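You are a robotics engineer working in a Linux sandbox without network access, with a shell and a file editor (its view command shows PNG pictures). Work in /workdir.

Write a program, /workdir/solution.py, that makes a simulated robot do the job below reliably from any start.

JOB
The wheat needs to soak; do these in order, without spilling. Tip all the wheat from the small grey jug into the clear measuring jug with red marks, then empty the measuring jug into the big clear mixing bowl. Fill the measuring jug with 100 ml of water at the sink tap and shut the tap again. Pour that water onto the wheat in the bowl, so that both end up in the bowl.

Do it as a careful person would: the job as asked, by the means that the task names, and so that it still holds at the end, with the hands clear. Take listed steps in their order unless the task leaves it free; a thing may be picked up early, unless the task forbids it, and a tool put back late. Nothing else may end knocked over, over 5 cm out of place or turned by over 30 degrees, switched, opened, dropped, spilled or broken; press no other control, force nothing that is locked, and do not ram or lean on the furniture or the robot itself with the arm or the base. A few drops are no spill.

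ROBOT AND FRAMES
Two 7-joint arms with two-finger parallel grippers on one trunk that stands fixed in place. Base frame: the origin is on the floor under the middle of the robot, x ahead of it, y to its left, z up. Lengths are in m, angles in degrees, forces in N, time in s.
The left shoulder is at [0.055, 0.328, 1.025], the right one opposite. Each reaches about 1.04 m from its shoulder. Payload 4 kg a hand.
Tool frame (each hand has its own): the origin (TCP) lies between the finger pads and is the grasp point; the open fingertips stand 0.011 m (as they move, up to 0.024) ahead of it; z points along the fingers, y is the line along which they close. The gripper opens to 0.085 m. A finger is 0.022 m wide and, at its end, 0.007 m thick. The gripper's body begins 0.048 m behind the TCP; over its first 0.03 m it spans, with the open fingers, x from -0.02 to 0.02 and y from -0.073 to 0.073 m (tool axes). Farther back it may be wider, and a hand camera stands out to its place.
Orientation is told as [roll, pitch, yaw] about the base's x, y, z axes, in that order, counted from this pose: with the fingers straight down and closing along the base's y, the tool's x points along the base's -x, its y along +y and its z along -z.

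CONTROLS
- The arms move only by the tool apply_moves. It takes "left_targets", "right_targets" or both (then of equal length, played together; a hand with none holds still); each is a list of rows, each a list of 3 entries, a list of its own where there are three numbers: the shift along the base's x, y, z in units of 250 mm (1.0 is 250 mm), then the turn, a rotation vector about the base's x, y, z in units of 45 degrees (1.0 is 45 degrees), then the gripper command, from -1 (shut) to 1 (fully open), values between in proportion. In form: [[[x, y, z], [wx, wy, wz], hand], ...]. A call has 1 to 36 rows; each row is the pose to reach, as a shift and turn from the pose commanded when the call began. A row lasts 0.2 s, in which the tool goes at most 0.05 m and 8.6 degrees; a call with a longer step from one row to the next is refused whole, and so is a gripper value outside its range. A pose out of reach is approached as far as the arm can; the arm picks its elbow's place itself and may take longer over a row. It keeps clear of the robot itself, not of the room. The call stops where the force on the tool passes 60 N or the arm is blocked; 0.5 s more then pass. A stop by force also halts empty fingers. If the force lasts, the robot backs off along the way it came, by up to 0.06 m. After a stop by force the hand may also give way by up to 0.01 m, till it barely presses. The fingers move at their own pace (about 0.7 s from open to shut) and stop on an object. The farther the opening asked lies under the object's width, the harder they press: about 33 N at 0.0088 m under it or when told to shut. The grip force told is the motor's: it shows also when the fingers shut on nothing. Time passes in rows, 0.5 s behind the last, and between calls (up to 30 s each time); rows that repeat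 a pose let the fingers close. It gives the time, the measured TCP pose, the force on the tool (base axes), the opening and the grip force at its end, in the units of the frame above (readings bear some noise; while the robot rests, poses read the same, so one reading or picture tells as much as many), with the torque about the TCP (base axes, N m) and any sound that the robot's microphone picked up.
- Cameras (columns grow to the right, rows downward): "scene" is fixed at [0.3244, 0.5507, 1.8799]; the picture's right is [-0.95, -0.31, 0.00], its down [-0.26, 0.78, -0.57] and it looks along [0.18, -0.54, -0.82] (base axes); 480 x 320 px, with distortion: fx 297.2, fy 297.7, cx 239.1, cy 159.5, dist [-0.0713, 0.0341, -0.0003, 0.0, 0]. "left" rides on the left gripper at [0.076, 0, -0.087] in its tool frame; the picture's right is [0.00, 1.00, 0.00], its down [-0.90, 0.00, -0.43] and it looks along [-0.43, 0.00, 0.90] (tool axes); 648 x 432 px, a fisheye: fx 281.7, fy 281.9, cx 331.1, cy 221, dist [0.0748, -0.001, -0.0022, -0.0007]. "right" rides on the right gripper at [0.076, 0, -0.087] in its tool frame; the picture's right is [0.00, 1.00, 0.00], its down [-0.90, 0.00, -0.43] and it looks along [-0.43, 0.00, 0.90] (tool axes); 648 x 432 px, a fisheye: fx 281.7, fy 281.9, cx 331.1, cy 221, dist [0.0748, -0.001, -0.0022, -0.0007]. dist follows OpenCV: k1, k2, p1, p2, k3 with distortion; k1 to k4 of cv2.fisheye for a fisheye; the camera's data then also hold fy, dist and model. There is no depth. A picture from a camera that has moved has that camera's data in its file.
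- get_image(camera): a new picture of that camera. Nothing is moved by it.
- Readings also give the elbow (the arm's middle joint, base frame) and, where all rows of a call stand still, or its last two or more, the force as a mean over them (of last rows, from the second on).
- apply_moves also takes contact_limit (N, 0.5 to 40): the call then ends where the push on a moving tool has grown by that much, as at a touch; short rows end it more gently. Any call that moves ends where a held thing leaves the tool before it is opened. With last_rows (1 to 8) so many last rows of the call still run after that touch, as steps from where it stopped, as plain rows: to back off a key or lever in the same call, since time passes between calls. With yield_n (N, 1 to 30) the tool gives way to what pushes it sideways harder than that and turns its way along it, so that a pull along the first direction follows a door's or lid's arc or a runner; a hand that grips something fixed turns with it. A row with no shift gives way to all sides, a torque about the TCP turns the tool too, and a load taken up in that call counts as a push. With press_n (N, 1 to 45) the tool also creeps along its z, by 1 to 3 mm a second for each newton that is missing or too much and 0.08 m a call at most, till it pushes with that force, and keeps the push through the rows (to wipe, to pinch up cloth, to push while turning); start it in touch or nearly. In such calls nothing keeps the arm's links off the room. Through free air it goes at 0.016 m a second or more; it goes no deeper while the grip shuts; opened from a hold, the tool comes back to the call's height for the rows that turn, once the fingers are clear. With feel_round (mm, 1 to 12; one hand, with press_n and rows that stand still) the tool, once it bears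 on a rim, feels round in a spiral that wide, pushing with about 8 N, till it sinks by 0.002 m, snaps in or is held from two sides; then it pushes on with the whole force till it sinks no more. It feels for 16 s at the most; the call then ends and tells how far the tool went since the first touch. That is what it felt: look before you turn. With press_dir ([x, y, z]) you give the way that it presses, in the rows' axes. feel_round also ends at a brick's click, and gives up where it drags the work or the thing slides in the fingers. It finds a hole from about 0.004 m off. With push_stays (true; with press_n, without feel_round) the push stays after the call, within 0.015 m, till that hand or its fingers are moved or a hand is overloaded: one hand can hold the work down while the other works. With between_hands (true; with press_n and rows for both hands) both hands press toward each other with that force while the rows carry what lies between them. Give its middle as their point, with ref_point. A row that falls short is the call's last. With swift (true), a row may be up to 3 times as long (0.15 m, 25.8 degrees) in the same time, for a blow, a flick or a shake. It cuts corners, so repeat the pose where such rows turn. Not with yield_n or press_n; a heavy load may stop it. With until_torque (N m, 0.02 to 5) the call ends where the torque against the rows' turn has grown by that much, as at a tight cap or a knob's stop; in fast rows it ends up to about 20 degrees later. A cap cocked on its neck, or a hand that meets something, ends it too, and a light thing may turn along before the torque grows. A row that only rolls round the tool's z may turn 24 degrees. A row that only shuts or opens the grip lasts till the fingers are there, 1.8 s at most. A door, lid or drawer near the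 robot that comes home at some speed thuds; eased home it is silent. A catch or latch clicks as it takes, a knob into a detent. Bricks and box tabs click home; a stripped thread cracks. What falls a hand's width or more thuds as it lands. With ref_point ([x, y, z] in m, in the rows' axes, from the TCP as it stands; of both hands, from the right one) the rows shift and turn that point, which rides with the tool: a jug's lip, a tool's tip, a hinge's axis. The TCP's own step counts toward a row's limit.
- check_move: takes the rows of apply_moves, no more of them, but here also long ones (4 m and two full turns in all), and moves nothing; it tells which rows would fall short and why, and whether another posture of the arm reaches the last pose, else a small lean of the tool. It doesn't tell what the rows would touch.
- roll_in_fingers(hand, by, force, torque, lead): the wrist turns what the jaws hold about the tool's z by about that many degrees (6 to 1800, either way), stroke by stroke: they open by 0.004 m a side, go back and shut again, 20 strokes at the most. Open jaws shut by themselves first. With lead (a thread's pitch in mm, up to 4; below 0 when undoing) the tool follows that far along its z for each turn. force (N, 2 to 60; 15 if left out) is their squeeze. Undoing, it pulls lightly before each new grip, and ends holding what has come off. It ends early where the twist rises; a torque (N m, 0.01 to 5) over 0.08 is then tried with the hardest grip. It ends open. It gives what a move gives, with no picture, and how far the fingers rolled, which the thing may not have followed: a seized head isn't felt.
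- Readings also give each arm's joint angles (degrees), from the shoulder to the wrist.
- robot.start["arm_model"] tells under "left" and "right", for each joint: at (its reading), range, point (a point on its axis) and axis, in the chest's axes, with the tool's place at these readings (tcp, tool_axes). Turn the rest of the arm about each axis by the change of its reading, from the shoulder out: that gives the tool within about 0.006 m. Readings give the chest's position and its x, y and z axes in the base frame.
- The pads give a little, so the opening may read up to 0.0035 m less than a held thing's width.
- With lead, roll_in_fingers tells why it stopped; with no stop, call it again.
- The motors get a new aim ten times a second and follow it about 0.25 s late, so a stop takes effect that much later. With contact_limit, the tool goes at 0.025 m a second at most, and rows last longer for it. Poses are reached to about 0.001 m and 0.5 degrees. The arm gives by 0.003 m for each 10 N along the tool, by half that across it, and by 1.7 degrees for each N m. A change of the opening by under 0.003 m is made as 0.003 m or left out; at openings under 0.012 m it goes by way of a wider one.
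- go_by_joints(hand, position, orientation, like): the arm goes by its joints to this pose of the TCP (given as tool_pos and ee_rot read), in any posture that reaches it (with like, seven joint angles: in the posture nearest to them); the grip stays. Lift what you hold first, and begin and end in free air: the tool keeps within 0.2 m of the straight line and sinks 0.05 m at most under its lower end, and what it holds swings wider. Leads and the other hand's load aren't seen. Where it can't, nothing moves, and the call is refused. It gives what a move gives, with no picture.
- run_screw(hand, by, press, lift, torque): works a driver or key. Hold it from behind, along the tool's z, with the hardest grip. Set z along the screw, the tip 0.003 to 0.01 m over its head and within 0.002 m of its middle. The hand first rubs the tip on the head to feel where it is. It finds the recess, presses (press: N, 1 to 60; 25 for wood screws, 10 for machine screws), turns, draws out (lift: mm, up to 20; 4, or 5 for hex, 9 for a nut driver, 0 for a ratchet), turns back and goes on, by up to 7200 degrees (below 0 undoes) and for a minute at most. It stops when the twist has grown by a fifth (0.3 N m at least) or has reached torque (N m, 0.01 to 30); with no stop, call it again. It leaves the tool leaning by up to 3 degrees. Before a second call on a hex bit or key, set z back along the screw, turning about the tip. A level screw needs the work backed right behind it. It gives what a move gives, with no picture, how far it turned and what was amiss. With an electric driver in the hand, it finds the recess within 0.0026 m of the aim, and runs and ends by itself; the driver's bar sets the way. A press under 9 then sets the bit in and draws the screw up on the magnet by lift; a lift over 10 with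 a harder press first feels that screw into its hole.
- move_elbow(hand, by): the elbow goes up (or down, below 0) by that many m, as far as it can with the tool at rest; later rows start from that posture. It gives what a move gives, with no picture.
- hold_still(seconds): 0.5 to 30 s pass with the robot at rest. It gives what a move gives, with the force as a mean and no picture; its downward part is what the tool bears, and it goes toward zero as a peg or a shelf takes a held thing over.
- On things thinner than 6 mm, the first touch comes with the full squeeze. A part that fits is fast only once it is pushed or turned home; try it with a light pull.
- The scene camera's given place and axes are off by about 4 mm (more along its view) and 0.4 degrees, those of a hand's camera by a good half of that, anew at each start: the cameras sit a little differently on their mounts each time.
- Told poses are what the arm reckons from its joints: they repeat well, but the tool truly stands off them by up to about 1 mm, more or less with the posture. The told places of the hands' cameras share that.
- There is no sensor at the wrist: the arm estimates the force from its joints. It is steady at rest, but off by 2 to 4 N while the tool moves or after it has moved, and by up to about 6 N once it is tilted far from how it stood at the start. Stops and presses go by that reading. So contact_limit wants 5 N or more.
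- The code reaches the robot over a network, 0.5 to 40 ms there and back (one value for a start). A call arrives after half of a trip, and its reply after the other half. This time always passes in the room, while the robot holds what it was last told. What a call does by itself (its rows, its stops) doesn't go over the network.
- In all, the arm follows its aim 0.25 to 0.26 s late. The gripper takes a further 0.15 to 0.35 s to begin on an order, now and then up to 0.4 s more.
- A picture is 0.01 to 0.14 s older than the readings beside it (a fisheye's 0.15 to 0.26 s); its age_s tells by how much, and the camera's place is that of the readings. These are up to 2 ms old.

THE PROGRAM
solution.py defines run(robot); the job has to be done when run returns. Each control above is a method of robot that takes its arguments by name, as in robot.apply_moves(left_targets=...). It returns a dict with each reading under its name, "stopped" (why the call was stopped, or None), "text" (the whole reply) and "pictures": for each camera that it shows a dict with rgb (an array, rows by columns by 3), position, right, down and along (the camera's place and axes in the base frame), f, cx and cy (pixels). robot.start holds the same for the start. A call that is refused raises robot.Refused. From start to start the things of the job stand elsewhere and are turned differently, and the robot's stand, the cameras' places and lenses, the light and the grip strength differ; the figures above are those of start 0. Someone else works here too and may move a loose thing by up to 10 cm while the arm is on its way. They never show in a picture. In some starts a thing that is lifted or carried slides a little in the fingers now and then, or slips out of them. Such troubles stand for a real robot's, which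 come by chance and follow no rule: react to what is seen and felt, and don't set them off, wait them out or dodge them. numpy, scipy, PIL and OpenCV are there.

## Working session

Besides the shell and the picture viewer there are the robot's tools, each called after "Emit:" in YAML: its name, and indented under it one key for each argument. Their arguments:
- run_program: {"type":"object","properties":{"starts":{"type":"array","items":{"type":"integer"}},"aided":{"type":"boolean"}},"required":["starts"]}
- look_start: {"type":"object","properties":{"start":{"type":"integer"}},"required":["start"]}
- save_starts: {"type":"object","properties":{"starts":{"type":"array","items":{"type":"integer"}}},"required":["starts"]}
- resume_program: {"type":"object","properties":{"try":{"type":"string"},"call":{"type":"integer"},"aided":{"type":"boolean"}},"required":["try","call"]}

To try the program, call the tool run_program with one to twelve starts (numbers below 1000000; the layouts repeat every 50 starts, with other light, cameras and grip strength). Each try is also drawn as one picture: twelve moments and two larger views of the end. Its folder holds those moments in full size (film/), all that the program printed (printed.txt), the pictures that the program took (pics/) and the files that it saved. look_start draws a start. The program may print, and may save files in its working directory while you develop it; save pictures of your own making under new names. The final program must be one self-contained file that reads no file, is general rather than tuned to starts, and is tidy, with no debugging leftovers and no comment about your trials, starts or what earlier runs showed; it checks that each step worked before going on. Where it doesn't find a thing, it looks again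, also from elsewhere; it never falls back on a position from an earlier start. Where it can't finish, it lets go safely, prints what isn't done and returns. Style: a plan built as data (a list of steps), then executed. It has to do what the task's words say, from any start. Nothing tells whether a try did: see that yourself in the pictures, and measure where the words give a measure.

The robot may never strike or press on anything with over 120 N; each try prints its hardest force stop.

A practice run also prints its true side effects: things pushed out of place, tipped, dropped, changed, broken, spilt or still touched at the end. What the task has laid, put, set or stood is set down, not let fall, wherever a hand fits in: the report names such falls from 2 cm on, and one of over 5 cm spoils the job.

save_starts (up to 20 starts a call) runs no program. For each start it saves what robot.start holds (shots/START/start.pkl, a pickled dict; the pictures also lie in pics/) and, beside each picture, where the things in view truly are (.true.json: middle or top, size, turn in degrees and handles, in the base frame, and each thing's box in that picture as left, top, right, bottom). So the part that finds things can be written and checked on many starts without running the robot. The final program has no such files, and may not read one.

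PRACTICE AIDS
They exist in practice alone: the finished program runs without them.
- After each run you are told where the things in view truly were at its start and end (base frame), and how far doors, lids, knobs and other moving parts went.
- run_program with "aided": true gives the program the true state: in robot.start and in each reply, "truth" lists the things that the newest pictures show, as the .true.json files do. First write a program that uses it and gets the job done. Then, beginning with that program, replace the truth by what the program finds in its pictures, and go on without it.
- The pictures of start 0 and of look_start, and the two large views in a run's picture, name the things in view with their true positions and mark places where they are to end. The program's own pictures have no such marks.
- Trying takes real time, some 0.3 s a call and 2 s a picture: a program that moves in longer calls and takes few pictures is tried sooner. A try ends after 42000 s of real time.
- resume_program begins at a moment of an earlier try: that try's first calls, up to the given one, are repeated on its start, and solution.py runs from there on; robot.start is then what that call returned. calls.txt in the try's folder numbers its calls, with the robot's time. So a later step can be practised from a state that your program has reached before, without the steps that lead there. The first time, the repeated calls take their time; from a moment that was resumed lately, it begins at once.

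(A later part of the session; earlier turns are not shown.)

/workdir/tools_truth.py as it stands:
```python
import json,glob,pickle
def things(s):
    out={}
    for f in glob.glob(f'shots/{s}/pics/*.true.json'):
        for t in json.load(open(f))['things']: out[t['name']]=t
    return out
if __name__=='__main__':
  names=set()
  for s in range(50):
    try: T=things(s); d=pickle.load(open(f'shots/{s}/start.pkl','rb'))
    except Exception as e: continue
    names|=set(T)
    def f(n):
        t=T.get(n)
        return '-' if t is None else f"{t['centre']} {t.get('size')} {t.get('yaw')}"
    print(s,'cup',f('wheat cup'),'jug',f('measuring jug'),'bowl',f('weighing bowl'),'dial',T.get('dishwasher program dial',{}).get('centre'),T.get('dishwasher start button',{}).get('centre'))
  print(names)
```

View /tmp/a.png

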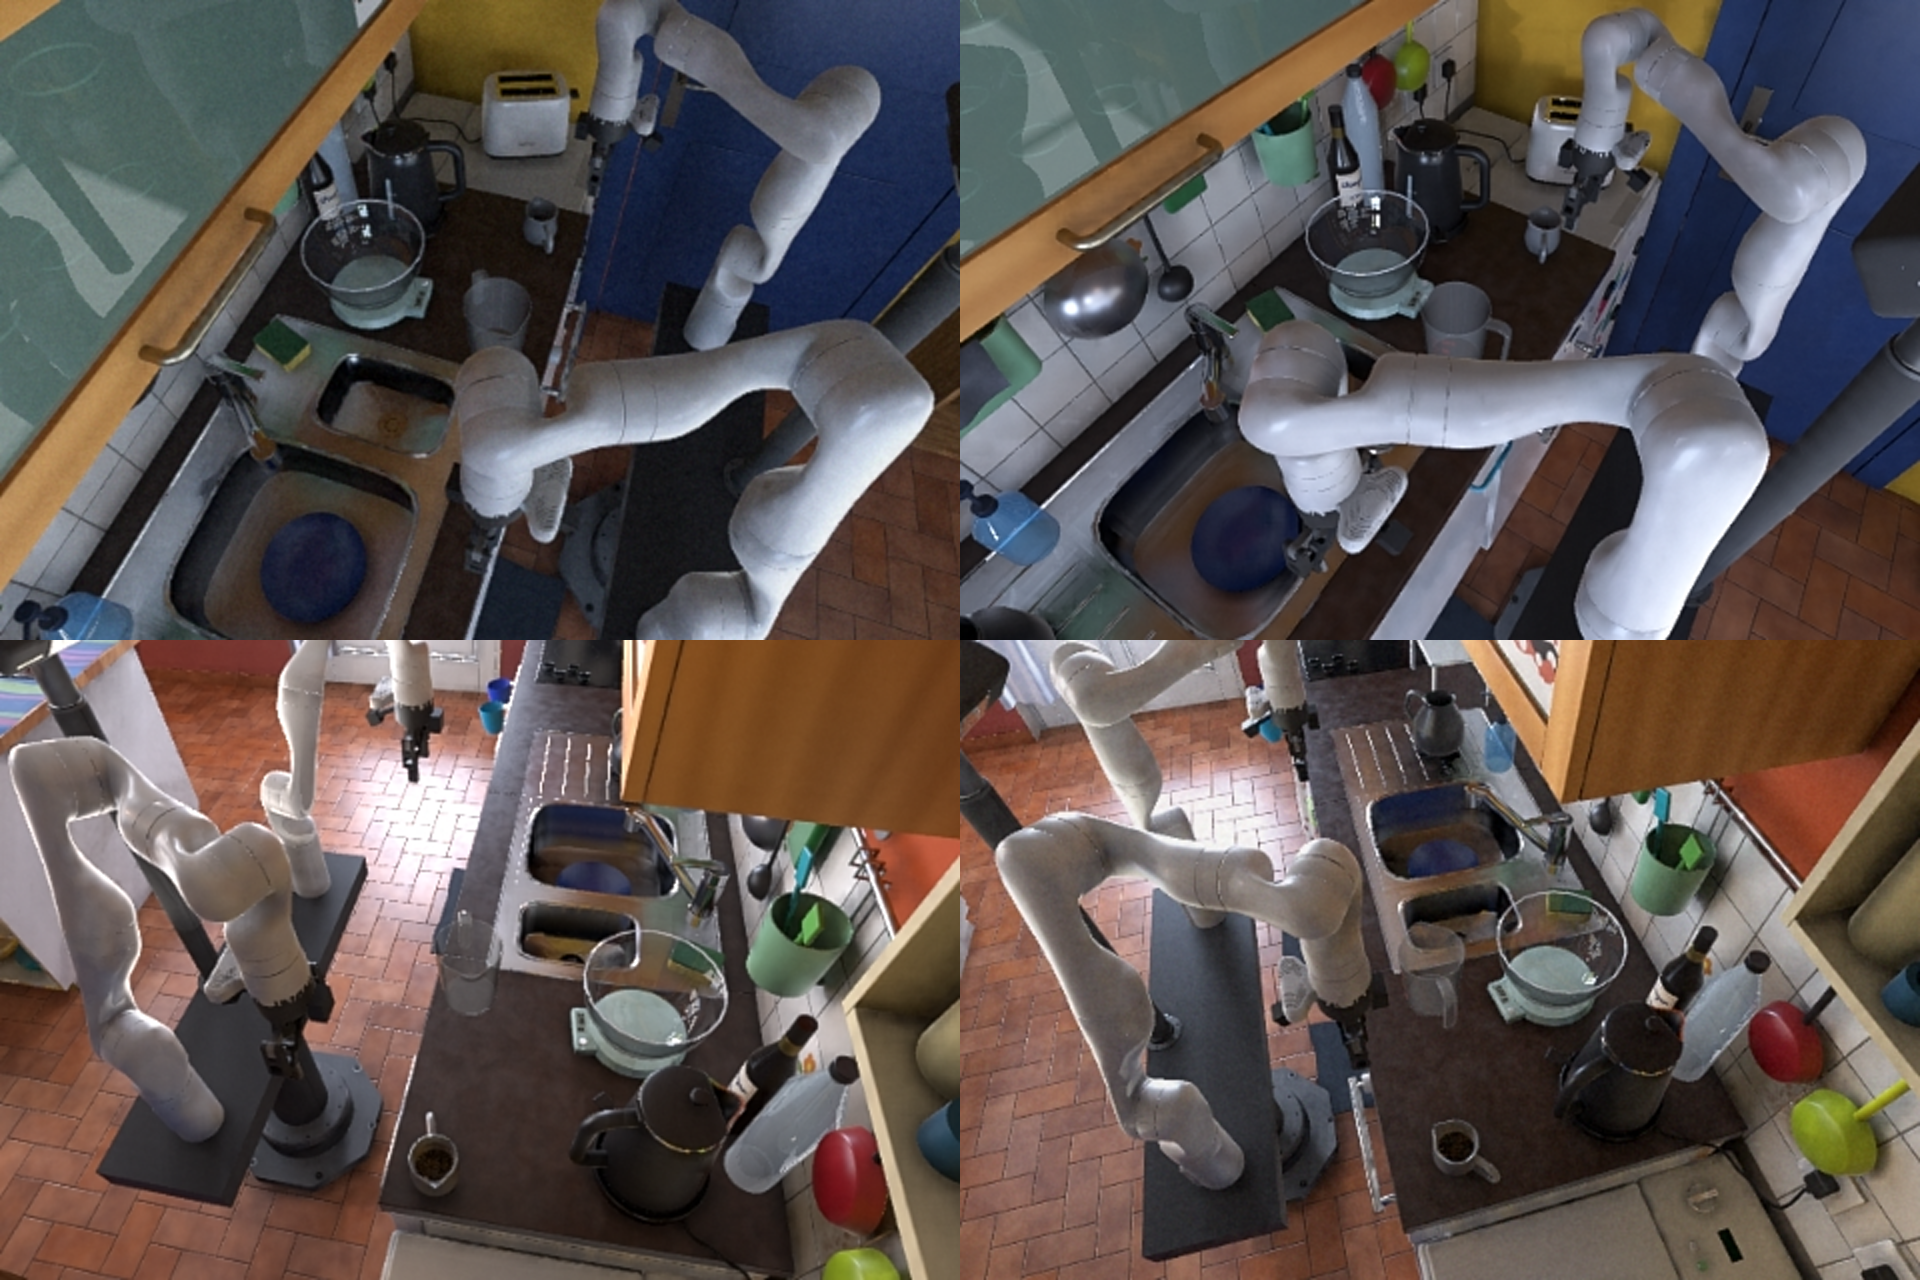

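```bash
mkdir -p /workdir/dev; cd /workdir; mv tools_truth.py dev/; cat > dev/base.py <<'E'
import numpy as np, cv2, time, pickle
from scipy.spatial.transform import Rotation as Rot
R0 = np.diag([-1.0, 1.0, -1.0])
def unit(v):
    v=np.asarray(v,float); return v/np.linalg.norm(v)
def rot_of(rpy): return Rot.from_euler('xyz', rpy, degrees=True).as_matrix() @ R0
def rpy_of(R): return Rot.from_matrix(R @ R0).as_euler('xyz', degrees=True)
def turn(axis, deg): return Rot.from_rotvec(unit(axis)*np.radians(deg)).as_matrix()
def frame(z, xhint):
    z=unit(z); x=np.asarray(xhint,float); x=unit(x-z*(x@z)); return np.column_stack([x,np.cross(z,x),z])
CAM_AT=np.array([0.076,0,-0.087]); CAM_R=np.column_stack([[0,1,0],unit([-0.902,0,-0.432]),unit([-0.432,0,0.902])])
def look_pose(eye,target,downhint):
    z=unit(np.subtract(target,eye)); d=np.asarray(downhint,float); d=unit(d-z*(d@z)); C=np.column_stack([np.cross(d,z),d,z])
    R=C@CAM_R.T
    return np.asarray(eye)-R@CAM_AT,R
class Bot:
    def __init__(s,robot):
        s.r=robot; s.last=robot.start; s.grip={'left':1.0,'right':1.0}; s.n=0
        s.cmd={h:s.pose(h) for h in ('left','right')}
    def pose(s,h): return np.array(s.last[h+'_tool_pos']),rot_of(s.last[h+'_ee_rot'])
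    def rows(s,h,poses,grip=None,**kw):
        p0,R0_=s.cmd[h]
        if grip is not None: s.grip[h]=grip
        rows=[[((p-p0)/0.25).tolist(),(Rot.from_matrix(R@R0_.T).as_rotvec()/np.radians(45)).tolist(),s.grip[h]] for p,R in poses]
        out=s.r.apply_moves(**{h+'_targets':rows},**kw); s.last=out
        s.cmd[h]=poses[-1] if not out['stopped'] else s.pose(h)
        if out['stopped']: print('STOP',out['text'])
        return out
    def go(s,h,p,R=None,step=0.04,ang=7.5,grip=None,**kw):
        p0,Ra=s.cmd[h]; p=np.asarray(p,float)
        if R is None: R=Ra
        rv=Rot.from_matrix(R@Ra.T).as_rotvec()
        n=int(max(1,np.ceil(np.linalg.norm(p-p0)/step),np.ceil(np.degrees(np.linalg.norm(rv))/ang)))
        P=[(p0+(p-p0)*t,Rot.from_rotvec(rv*t).as_matrix()@Ra) for t in np.arange(1,n+1)/n]
        for i in range(0,n,20):
            out=s.rows(h,P[i:i+20],grip,**kw)
            if out['stopped']: break
        return out
    def joint(s,h,p,R,like=None):
        kw={} if like is None else {'like':[float(v) for v in like]}
        out=s.r.go_by_joints(hand=h,position=[float(v) for v in p],orientation=rpy_of(R).tolist(),**kw); s.last=out; s.cmd[h]=(np.asarray(p,float),R); return out
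    def snap(s,cam,name=None):
        out=s.r.get_image(camera=cam); s.n+=1
        pickle.dump(out,open(f'{name or "snap%02d"%s.n}.pkl','wb'))
        return out
E
cat dev/base.py > solution.py; cat >> solution.py <<'E'
def run(robot):
    b=Bot(robot)
    o=b.go('left',[0.42,0.33,1.2]); print(o['text']); print(o.keys()); print(o.get('pictures',{}).keys())
    tap=np.array([0.85,0.24,1.02])
    for eye in [(0.45,0.3,1.25),(0.55,0.45,1.25),(0.6,0.3,1.27),(0.55,0.1,1.25)]:
        p,R=look_pose(eye,tap,[0,0,1])
        o=b.go('left',p,R); print(np.round(p,3),o['left_tool_pos'],o['left_ee_rot'],o['left_joint angles'],o['left_ft_force'])
        o=robot.hold_still(seconds=0.5)
        o=b.snap('left'); 
    print(o['text'], o.keys())
    b.go('left',[0.37,0.33,1.2],R0)
    for eye,t in [((0.42,-0.344,1.2),(0.465,-0.344,0.94)),((0.40,-0.344,1.13),(0.465,-0.344,0.94)),((0.40,-0.2,1.25),(0.49,-0.06,0.97)),((0.42,-0.06,1.28),(0.49,-0.06,0.97)),((0.55,-0.1,1.3),(0.76,-0.1,0.97))]:
        p,R=look_pose(eye,t,[1,0,0])
        o=b.go('right',p,R); print(np.round(p,3),o['right_tool_pos'],o['right_ee_rot'],o['right_joint angles'],o['right_ft_force'])
        o=robot.hold_still(seconds=0.5)
        o=b.snap('right')
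    print(o['truth'])
    for i in range(6):
        o=robot.hold_still(seconds=0.5); print(o['right_ft_force'],o['right_torque'])
    for i in range(4):
        o=robot.hold_still(seconds=3); print(o['right_ft_force'],o['right_torque'])
    print(o['text'])
    print(robot.check_move(left_targets=[[[1,0,0],[0,-1,0],1],[[4,0,0],[0,-1,0],1]]))
E
```

```text
(no output)
```

Emit:
run_program:
  starts: [0]
  aided: true

```text
start 0: the program ran to its end; ended at 49 s after 40 calls; force stops 0; side effects: pressed on cupboard right lower with the arm or base; picture: runs/004_start0/film.png
truly, at the start (base frame, m): wheat cup middle [0.465, -0.344, 0.941], turned 120.0 degrees; measuring jug middle [0.491, -0.059, 0.975], turned -51.0 degrees; weighing bowl middle [0.76, -0.1, 0.996], turned -90.0 degrees; dishwasher start button middle [0.382, -0.4, 0.771], slid to -0.0 (shut 0.0, open 0.002); kettle switch middle [0.704, -0.261, 0.941], turned to 0.0 degrees (shut 0.0, open 14.0); dishwasher program dial middle [0.373, -0.15, 0.777], turned to 0.0 degrees (shut 0.0, open 240.0); tare button middle [0.664, -0.145, 0.926], slid to -0.0 (shut 0.0, open 0.003); kettle lid middle [0.779, -0.342, 1.118], turned to -0.0 degrees (shut 0.0, open 82.0); kettle middle [0.752, -0.348, 1.017], turned -165.0 degrees
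truly, at the end (base frame, m): wheat cup middle [0.465, -0.344, 0.941], turned 120.0 degrees; measuring jug middle [0.491, -0.059, 0.975], turned -51.0 degrees; weighing bowl middle [0.76, -0.1, 0.996], turned -90.0 degrees; kettle lid middle [0.779, -0.342, 1.118], turned to -0.0 degrees (shut 0.0, open 82.0); spatula middle [0.911, -0.135, 1.219], turned -89.0 degrees; tare button middle [0.664, -0.145, 0.926], slid to -0.0 (shut 0.0, open 0.003); kettle switch middle [0.704, -0.261, 0.941], turned to 0.0 degrees (shut 0.0, open 14.0); hanging cup middle [0.935, -0.1, 1.243], turned -90.0 degrees; kettle middle [0.752, -0.348, 1.017], turned -165.0 degrees; kitchen scale middle [0.749, -0.102, 0.917], turned -82.0 degrees; bottle stopper middle [0.94, -0.32, 1.214], turned -90.0 degrees; vinegar bottle middle [0.925, -0.235, 1.045], turned -100.0 degrees; kettle base middle [0.782, -0.34, 0.914], turned -165.0 degrees; empty bottle middle [0.94, -0.32, 1.058], turned -90.0 degrees; postcard middle [0.635, -0.085, 1.6], turned -90.0 degrees; blini pan middle [0.959, -0.415, 1.204], turned 0.0 degrees
truly, parts that move: dishwasher start button slides from 0 (shut) to 2 (open) mm: -0 at the start, -0 to -0 on the way, -0 at the end; kettle switch turns from 0 (shut) to 14 (open) degrees: 0 at the start, 0 to 0 on the way, 0 at the end; dishwasher program dial turns from 0 (shut) to 240 (open) degrees: 0 at the start, 0 to 0 on the way, 0 at the end; tare button slides from 0 (shut) to 3 (open) mm: -0 at the start, -0 to -0 on the way, -0 at the end; kettle lid turns from 0 (shut) to 82 (open) degrees: -0 at the start, -0 to -0 on the way, -0 at the end; kitchen tap spout turns from -15 (shut) to 55 (open) degrees: -0 at the start, -0 to -0 on the way, -0 at the end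; kitchen tap turns from 0 (shut) to 28 (open) degrees: -0 at the start, -0 to -0 on the way, -0 at the end; right lower cupboard flap turns from 0 (shut) to 85 (open) degrees: 0 at the start, 0 to 0 on the way, 0 at the end
[0.123, 0.072, 0.076], 'yaw': 120.0, 'tilt': 0, 'foot_top_z': [0.903, 0.979]}, {'name': 'measuring jug', 'centre': [0.491, -0.059, 0.975], 'size': [0.173, 0.12, 0.145], 'yaw': -51.0, 'tilt': 0, 'foot_top_z': [0.903, 1.048], 'handles': [[0.541, -0.122, 0.983]]}, {'name': 'weighing bowl', 'centre': [0.76, -0.1, 0.996], 'size': [0.23, 0.23, 0.13], 'yaw': -90.0, 'tilt': 0, 'foot_top_z': [0.931, 1.061]}, {'name': 'kettle lid', 'centre': [0.779, -0.342, 1.118], 'handles': [[0.795, -0.337, 1.141]], 'moves': 'turns', 'axis': [0.26, -0.97, 0.0], 'pivot': [0.723, -0.356, 1.118], 'now': -0.0, 'shut_open': [0.0, 82.0]}, {'name': 'spatula', 'centre': [0.911, -0.135, 1.219], 'size': [0.036, 0.01, 0.185], 'yaw': -89.0, 'tilt': 16, 'foot_top_z': [1.125, 1.313]}, {'name': 'tare button', 'centre': [0.664, -0.145, 0.926], 'handles': [[0.664, -0.145, 0.929]], 'moves': 'slides', 'axis': [0.0, 0.0, -1.0], 'now': -0.0, 'shut_open': [0.0, 0.003]}, {'name': 'kettle switch', 'centre': [0.704, -0.261, 0.941], 'handles': [[0.7, -0.258, 0.945]], 'moves': 'turns', 'axis': [-0.71, -0.71, 0.0], 'pivot': [0.731, -0.289, 0.941], 'now': 0.0, 'shut_open': [0.0, 14.0]}, {'name': 'hanging cup', 'centre': [0.935, -0.1, 1.243], 'size': [0.112, 0.113, 0.237], 'yaw': -90.0, 'tilt': 0, 'foot_top_z': [1.124, 1.362]}, {'name': 'kettle', 'centre': [0.752, -0.348, 1.017], 'size': [0.219, 0.156, 0.196], 'yaw': -165.0, 'tilt': 0, 'foot_top_z': [0.919, 1.115], 'handles': [[0.662, -0.373, 1.032]]}, {'name': 'kitchen scale', 'centre': [0.749, -0.102, 0.917], 'size': [0.184, 0.207, 0.028], 'yaw': -82.0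, 'tilt': 0, 'foot_top_z': [0.903, 0.931]}, {'name': 'bottle stopper', 'centre': [0.94, -0.32, 1.214], 'size': [0.032, 0.031, 0.027], 'yaw': -90.0, 'tilt': 0, 'foot_top_z': [1.201, 1.228]}, {'name': 'vinegar bottle', 'centre': [0.925, -0.235, 1.045], 'size': [0.068, 0.068, 0.285], 'yaw': -100.0, 'tilt': 0, 'foot_top_z': [0.903, 1.188]}, {'name': 'kettle base', 'centre': [0.782, -0.34, 0.914], 'size': [0.179, 0.179, 0.023], 'yaw': -165.0, 'tilt': 0, 'foot_top_z': [0.903, 0.926]}, {'name': 'empty bottle', 'centre': [0.94, -0.32, 1.058], 'size': [0.08, 0.078, 0.31], 'yaw': -90.0, 'tilt': 0, 'foot_top_z': [0.903, 1.213]}, {'name': 'postcard', 'centre': [0.635, -0.085, 1.6], 'size': [0.17, 0.105, 0.001], 'yaw': -90.0, 'tilt': 90, 'foot_top_z': [1.547, 1.652]}, {'name': 'blini pan', 'centre': [0.959, -0.415, 1.204], 'size': [0.256, 0.118, 0.03], 'yaw': 0.0, 'tilt': 90, 'foot_top_z': [1.076, 1.332]}], 'pictures': {}}
```

```bash
cd /workdir/runs/004_start0; ls . pics film; cut -c1-400 printed.txt | head -80; cat calls.txt | head -20
```

```text
.:
calls.txt
film
film.png
pics
printed.txt
snap01.pkl
snap02.pkl
snap03.pkl
snap04.pkl
snap05.pkl
snap06.pkl
snap07.pkl
snap08.pkl
snap09.pkl
solution.py

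film:
00_0s.png
01_5s.png
02_5s.png
03_13s.png
04_19s.png
05_25s.png
06_25s.png
07_30s.png
08_38s.png
09_45s.png
10_45s.png
11_49s.png

pics:
000_left.json
000_left.png
000_right.json
000_right.png
000_scene.json
000_scene.png
004_left.json
004_left.png
008_left.json
008_left.png
011_left.json
011_left.png
015_left.json
015_left.png
020_right.json
020_right.png
023_right.json
023_right.png
026_right.json
026_right.png
030_right.json
030_right.png
033_right.json
033_right.png
t: 1.2
left_tool_pos: [0.4204, 0.3301, 1.1996]
left_ee_rot: [0.1, 0.0, 0.0]
left_ft_force: [0.7, -0.8, -2.7]
left_torque: [0.2, 0.07, 0.03]
left_gripper_width: 0.0851
left_gripper_force: 0.2
left_joint angles: [-129.1, -21.2, -94.7, 68.9, -22.1, 107.8, -153.1]
left_elbow: [0.15, 0.2001, 1.415]
right_tool_pos: [0.3732, -0.3357, 1.1292]
right_ee_rot: [0.0, 0.0, 0.0]
right_ft_force: [0.0, 0.3, 0.1]
right_torque: [0.05, 0.07, -0.03]
right_gripper_width: 0.0851
right_gripper_force: 0.0
right_joint angles: [-107.7, -17.9, -80.0, 89.9, -17.7, 93.2, -152.8]
right_elbow: [0.0912, -0.198, 1.4227]
left joints allow a turn about the tool's z of: [350.0, -40.0]
chest position: [0.0001, -0.0002, 1.0248]
chest axes: [[1.0, 0.0, -0.0001], [0.0, 1.0, 0.0], [0.0001, 0.0, 1.0]]
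dict_keys(['stopped', 'text', 't', 'left_tool_pos', 'left_ee_rot', 'left_ft_force', 'left_torque', 'left_gripper_width', 'left_gripper_force', 'left_joint angles', 'left_elbow', 'right_tool_pos', 'right_ee_rot', 'right_ft_force', 'right_torque', 'right_gripper_width', 'right_gripper_force', 'right_joint angles', 'right_elbow', "left joints allow a turn about the tool's z of", 'chest position', 'ch
dict_keys([])
[0.561 0.283 1.222] [0.5602, 0.2832, 1.222] [0.1, -34.4, -8.4] [-110.9, -14.6, -91.0, 80.5, -30.2, 68.0, -152.2] [2.3, -0.8, -3.4]
[0.641 0.387 1.217] [0.6409, 0.3863, 1.217] [-0.1, -32.3, -35.1] [-170.4, -33.7, -108.7, 53.6, -66.7, 102.2, -109.4] [1.0, 0.5, -1.1]
STOP t: 8.7
left_tool_pos: [0.6601, 0.3238, 1.2091]
left_ee_rot: [-1.7, -24.1, -19.4]
left_ft_force: [-0.9, 1.5, -1.8]
left_torque: [-0.2, -0.12, 0.03]
left_gripper_width: 0.0851
left_gripper_force: 0.0
left_joint angles: [-160.0, -37.9, -102.0, 46.3, -62.7, 102.0, -134.7]
left_elbow: [0.303, 0.2268, 1.353]
right_tool_pos: [0.374, -0.336, 1.129]
right_ee_rot: [0.0, 0.0, 0.0]
right_ft_force: [-0.8, -1.5, -0.6]
right_torque: [0.26, 0.0, -0.1]
right_gripper_width: 0.0851
right_gripper_force: 0.0
right_joint angles: [-108.2, -18.0, -80.3, 89.8, -17.8, 93.2, -152.6]
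right_elbow: [0.092, -0.197, 1.423]
left joints allow a turn about the tool's z of: [320.0, -40.0]
the left wrist leant on something, up to 236 N
chest position: [-0.0, -0.0002, 1.0248]
chest axes: [[1.0, 0.0, 0.0], [0.0, 1.0, 0.0], [0.0, 0.0, 1.0]]
hardest press of base, trunk or arm so far: 234 N
stops so far: 1
stopped in row 4 (left hand): the arm was blocked (hand on something outside); the commanded pose is now the measured one
[0.699 0.276 1.215] [0.6601, 0.3238, 1.2091] [-1.7, -24.1, -19.4] [-160.0, -37.9, -102.0, 46.3, -62.7, 102.0, -134.7] [-0.9, 1.5, -1.8]
[0.649 0.146 1.212] [0.6516, 0.1882, 1.2102] [0.4, -28.3, 13.8] [-136.0, -56.8, -51.8, 49.5, -86.0, 110.3, -175.2] [-2.1, -0.1, -1.4]
taken dict_keys(['stopped', 'text', 'taken', 'truth', 'pictures'])
[ 0.469 -0.344  1.096] [0.4705, -0.3447, 1.0953] [0.0, 15.7, 0.1] [-150.0, -39.5, -105.7, 65.4, -29.3, 112.5, -144.9] [-0.9, 0.4, -1.8]
[ 0.465 -0.344  1.035] [0.4658, -0.3448, 1.0344] [0.2, 6.5, -0.1] [-141.0, -35.8, -103.2, 84.3, -31.0, 92.3, -143.1] [-0.8, -0.4, 0.0]
[ 0.461 -0.156  1.162] [0.4606, -0.1564, 1.1626] [26.8, 8.5, 4.3] [-141.4, -30.3, -111.5, 66.8, -51.5, 117.5, -163.7] [0.4, -1.1, -1.9]
[ 0.475 -0.06   1.178] [0.4653, -0.121, 1.1654] [17.0, 9.9, 2.9] [-137.8, -32.1, -116.2, 57.3, -46.0, 117.4, -175.3] [-0.1, -1.0, -0.2]
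[ 0.636 -0.1    1.223] [0.6263, -0.1615, 1.21] [15.9, -9.7, 3.0] [-157.1, -42.9, -104.2, 28.0, -73.4, 117.5, -175.4] [-0.9, 0.3, -1.2]
[{'name': 'wheat cup', 'centre': [0.465, -0.344, 0.941], 'size': [0.123, 0.072, 0.076], 'yaw': 120.0, 'tilt': 0, 'foot_top_z': [0.903, 0.979]}, {'name': 'measuring jug', 'centre': [0.491, -0.059, 0.975], 'size': [0.173, 0.12, 0.145], 'yaw': -51.0, 'tilt': 0, 'foot_top_z': [0.903, 1.048], 'handles': [[0.541, -0.122, 0.983]]}, {'name': 'weighing bowl', 'centre': [0.76, -0.1, 0.996], 'size': [0.23, 0
[-1.0, 0.1, -2.0] [0.15, -0.24, -0.12]
[-1.0, 0.1, -2.0] [0.15, -0.24, -0.11]
[-1.0, 0.1, -2.0] [0.14, -0.25, -0.12]
[-1.0, 0.1, -2.0] [0.16, -0.25, -0.12]
[-1.0, 0.2, -2.1] [0.16, -0.24, -0.11]
[-1.0, 0.0, -2.1] [0.16, -0.25, -0.13]
[-1.0, 0.1, -2.0] [0.16, -0.25, -0.12]
[-1.0, 0.0, -2.1] [0.18, -0.26, -0.14]
[-0.9, 0.0, -2.1] [0.15, -0.25, -0.13]
[-1.0, 0.2, -2.1] [0.12, -0.25, -0.13]
t: 48.6
left_tool_pos: [0.3723, 0.372, 1.1988]
left_ee_rot: [-5.2, 0.8, -9.8]
left_ft_force: [0.4, -0.3, -2.4]
left_mean force: [0.43, -0.33, -2.47]
left_torque: [0.1, 0.21, 0.06]
left_gripper_width: 0.0851
left_gripper_force: 0.0
left_joint angles: [-130.2, -21.0, -82.2, 74.4, -24.7, 111.9, -129.4]
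left_elbow: [0.1531, 0.2031, 1.4149]
right_tool_pos: [0.6261, -0.1614, 1.2103]
right_ee_rot: [15.9, -9.8, 3.0]
right_ft_force: [-1.0, 0.2, -2.1]
1 1.2 s apply_moves
2 2.7 s apply_moves
3 3.7 s hold_still
4 3.7 s get_image
5 5.3 s apply_moves
6 6.3 s hold_still
7 6.3 s get_image
8 8.7 s apply_moves
9 9.8 s hold_still
10 9.8 s get_image
11 12.8 s apply_moves
12 13.8 s hold_still
13 13.9 s get_image
14 16.2 s apply_moves
15 17.6 s apply_moves
16 18.7 s hold_still
17 18.7 s get_image
18 19.8 s apply_moves
19 20.8 s hold_still
20 20.8 s get_image
```

View /workdir/runs/004_start0/film.png

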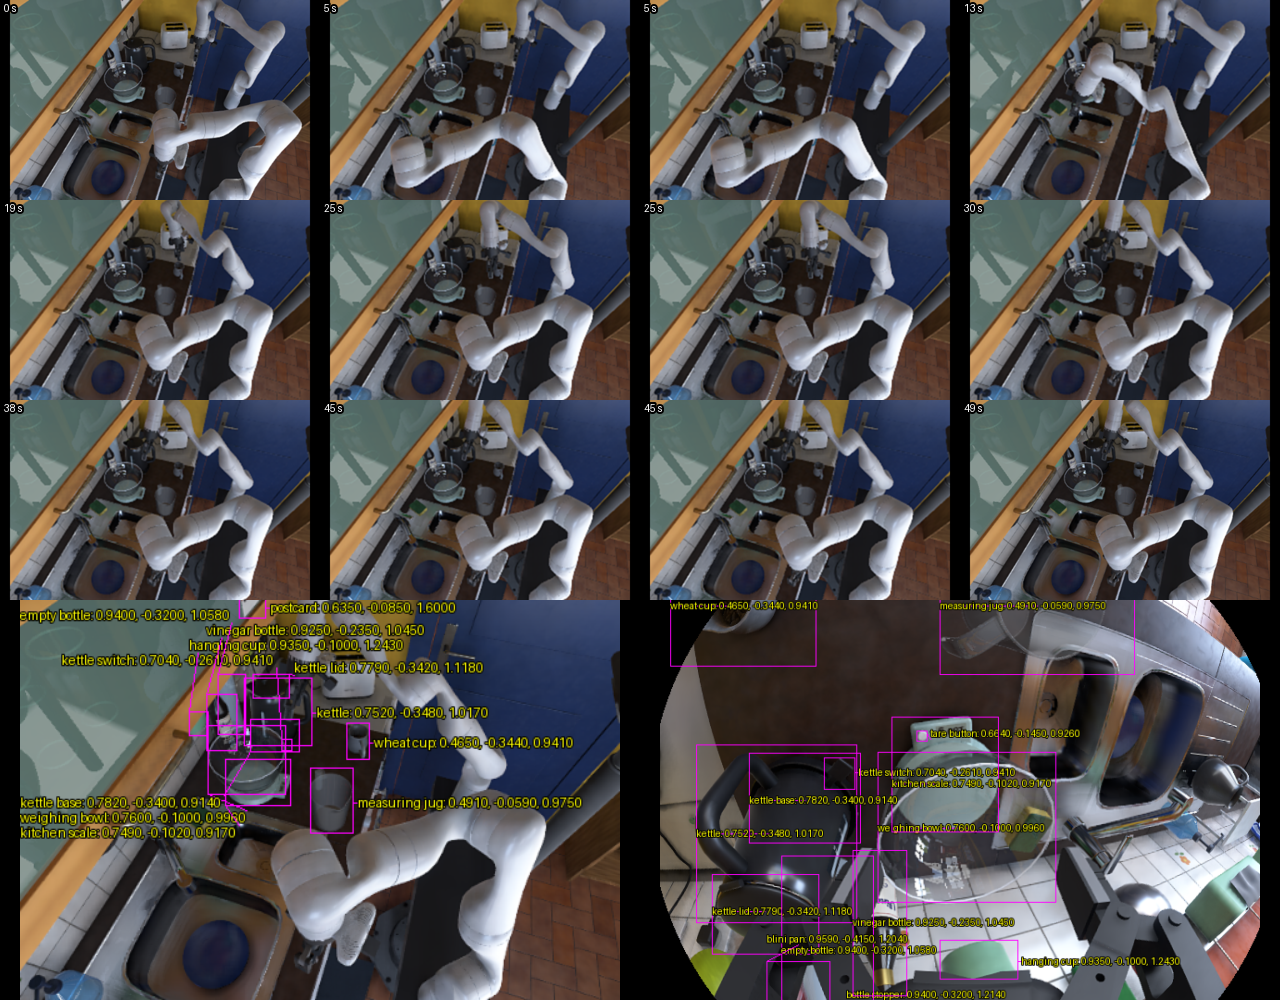

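```bash
cd /workdir; cat > dev/mont.py <<'E'
import sys,cv2,numpy as np
def mont(ims,cols,out='/tmp/a.png',scale=1.0):
    ims=[cv2.resize(i,None,fx=scale,fy=scale,interpolation=cv2.INTER_CUBIC if scale>1 else cv2.INTER_AREA) for i in ims]
    h=max(i.shape[0] for i in ims); w=max(i.shape[1] for i in ims)
    ims=[cv2.copyMakeBorder(i,0,h-i.shape[0],0,w-i.shape[1],cv2.BORDER_CONSTANT) for i in ims]
    while len(ims)%cols: ims.append(np.zeros_like(ims[0]))
    cv2.imwrite(out,np.vstack([np.hstack(ims[i:i+cols]) for i in range(0,len(ims),cols)]))
if __name__=='__main__':
    a=sys.argv[1:]; cols=int(a[0]); sc=float(a[1]); rot=a[2]=='r'
    ims=[]
    for f in a[3:]:
        i=cv2.imread(f)
        if rot: i=np.ascontiguousarray(i[::-1,::-1])
        cv2.putText(i,f.split('/')[-1][:-4],(4,14),0,0.5,(0,255,255),1); ims.append(i)
    mont(ims,cols,scale=sc)
E
cd runs/004_start0/pics; python3 ../../../dev/mont.py 2 1.3 r 004_left.png 008_left.png 011_left.png 015_left.png; cp /tmp/a.png /tmp/b.png;  python3 ../../../dev/mont.py 2 1.3 r 020_right.png 023_right.png 026_right.png 030_right.png; cd ..; python3 -c "
import pickle
for i in (1,2,3,4):
    d=pickle.load(open(f'snap0{i}.pkl','rb'))
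    for t in d['truth']:
        if 'tap' in t['name'] or 'cupb' in t['name'] or i==3: print(t)
"
```

```text
{'name': 'kitchen tap spout', 'centre': [0.825, 0.255, 1.009], 'handles': [[0.774, 0.29, 1.032]], 'moves': 'turns', 'axis': [0.0, 0.0, 1.0], 'pivot': [0.89, 0.21, 0.905], 'now': -0.0, 'shut_open': [-15.0, 55.0]}
{'name': 'kitchen tap', 'centre': [0.877, 0.21, 1.041], 'handles': [[0.815, 0.21, 1.056]], 'moves': 'turns', 'axis': [0.0, 1.0, 0.0], 'pivot': [0.9, 0.21, 1.03], 'now': -0.0, 'shut_open': [0.0, 28.0]}
{'name': 'right lower cupboard flap', 'centre': [0.639, 0.353, 1.636], 'handles': [[0.601, 0.333, 1.516]], 'moves': 'turns', 'axis': [0.0, 1.0, 0.0], 'pivot': [0.631, 2.7, 1.781], 'now': 0.0, 'shut_open': [0.0, 85.0]}
{'name': 'kitchen tap spout', 'centre': [0.825, 0.255, 1.009], 'handles': [[0.774, 0.29, 1.032]], 'moves': 'turns', 'axis': [0.0, 0.0, 1.0], 'pivot': [0.89, 0.21, 0.905], 'now': -0.0, 'shut_open': [-15.0, 55.0]}
{'name': 'kitchen tap', 'centre': [0.877, 0.21, 1.041], 'handles': [[0.815, 0.21, 1.056]], 'moves': 'turns', 'axis': [0.0, 1.0, 0.0], 'pivot': [0.9, 0.21, 1.03], 'now': -0.0, 'shut_open': [0.0, 28.0]}
{'name': 'right lower cupboard flap', 'centre': [0.639, 0.353, 1.636], 'handles': [[0.601, 0.333, 1.516]], 'moves': 'turns', 'axis': [0.0, 1.0, 0.0], 'pivot': [0.631, 2.7, 1.781], 'now': 0.0, 'shut_open': [0.0, 85.0]}
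{'name': 'wheat cup', 'centre': [0.465, -0.344, 0.941], 'size': [0.123, 0.072, 0.076], 'yaw': 120.0, 'tilt': 0, 'foot_top_z': [0.903, 0.979]}
{'name': 'measuring jug', 'centre': [0.491, -0.059, 0.975], 'size': [0.173, 0.12, 0.145], 'yaw': -51.0, 'tilt': 0, 'foot_top_z': [0.903, 1.048], 'handles': [[0.541, -0.122, 0.983]]}
{'name': 'weighing bowl', 'centre': [0.76, -0.1, 0.996], 'size': [0.23, 0.23, 0.13], 'yaw': -90.0, 'tilt': 0, 'foot_top_z': [0.931, 1.061]}
{'name': 'kitchen tap spout', 'centre': [0.825, 0.255, 1.009], 'handles': [[0.774, 0.29, 1.032]], 'moves': 'turns', 'axis': [0.0, 0.0, 1.0], 'pivot': [0.89, 0.21, 0.905], 'now': -0.0, 'shut_open': [-15.0, 55.0]}
{'name': 'steel sieve', 'centre': [0.951, 0.3, 1.215], 'size': [0.323, 0.164, 0.061], 'yaw': -180.0, 'tilt': 90, 'foot_top_z': [1.054, 1.377]}
{'name': 'kitchen tap', 'centre': [0.877, 0.21, 1.041], 'handles': [[0.815, 0.21, 1.056]], 'moves': 'turns', 'axis': [0.0, 1.0, 0.0], 'pivot': [0.9, 0.21, 1.03], 'now': -0.0, 'shut_open': [0.0, 28.0]}
{'name': 'grey rag', 'centre': [0.873, 0.57, 1.245], 'corners': [[0.891, 0.482, 1.213], [0.884, 0.657, 1.272], [0.863, 0.663, 1.249], [0.864, 0.483, 1.27]], 'top_z': 1.29, 'own_corners': [[0.867, 0.664, 1.208], [0.86, 0.489, 1.211], [0.891, 0.482, 1.213], [0.884, 0.655, 1.212]], 'lies_open': 0.25}
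{'name': 'ladle', 'centre': [0.96, 0.185, 1.195], 'size': [0.363, 0.068, 0.031], 'yaw': 0.0, 'tilt': 90, 'foot_top_z': [1.014, 1.377]}
{'name': 'scrubbing pad', 'centre': [0.966, 0.105, 1.262], 'size': [0.16, 0.085, 0.022], 'yaw': 82.0, 'tilt': 90, 'foot_top_z': [1.182, 1.342]}
{'name': 'kettle switch', 'centre': [0.704, -0.261, 0.941], 'handles': [[0.7, -0.258, 0.945]], 'moves': 'turns', 'axis': [-0.71, -0.71, 0.0], 'pivot': [0.731, -0.289, 0.941], 'now': 0.0, 'shut_open': [0.0, 14.0]}
{'name': 'hanging tub', 'centre': [0.931, 0.6, 1.298], 'size': [0.32, 0.12, 0.237], 'yaw': -90.0, 'tilt': 0, 'foot_top_z': [1.179, 1.417]}
{'name': 'soap pump', 'centre': [0.882, 0.624, 1.092], 'handles': [[0.89, 0.615, 1.102]], 'moves': 'slides', 'axis': [0.0, 0.0, -1.0], 'now': -0.0, 'shut_open': [0.0, 0.013]}
{'name': 'dishwasher program dial', 'centre': [0.373, -0.15, 0.777], 'handles': [[0.37, -0.15, 0.777]], 'moves': 'turns', 'axis': [1.0, 0.0, 0.0], 'pivot': [0.384, -0.15, 0.777], 'now': 0.0, 'shut_open': [0.0, 240.0]}
{'name': 'tare button', 'centre': [0.664, -0.145, 0.926], 'handles': [[0.664, -0.145, 0.929]], 'moves': 'slides', 'axis': [0.0, 0.0, -1.0], 'now': -0.0, 'shut_open': [0.0, 0.003]}
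{'name': 'kettle lid', 'centre': [0.779, -0.342, 1.118], 'handles': [[0.795, -0.337, 1.141]], 'moves': 'turns', 'axis': [0.26, -0.97, 0.0], 'pivot': [0.723, -0.356, 1.118], 'now': -0.0, 'shut_open': [0.0, 82.0]}
{'name': 'kettle', 'centre': [0.752, -0.348, 1.017], 'size': [0.219, 0.156, 0.196], 'yaw': -165.0, 'tilt': 0, 'foot_top_z': [0.919, 1.115], 'handles': [[0.662, -0.373, 1.032]]}
{'name': 'kitchen tap spout', 'centre': [0.825, 0.255, 1.009], 'handles': [[0.774, 0.29, 1.032]], 'moves': 'turns', 'axis': [0.0, 0.0, 1.0], 'pivot': [0.89, 0.21, 0.905], 'now': -0.0, 'shut_open': [-15.0, 55.0]}
{'name': 'kitchen tap', 'centre': [0.877, 0.21, 1.041], 'handles': [[0.815, 0.21, 1.056]], 'moves': 'turns', 'axis': [0.0, 1.0, 0.0], 'pivot': [0.9, 0.21, 1.03], 'now': -0.0, 'shut_open': [0.0, 28.0]}
```

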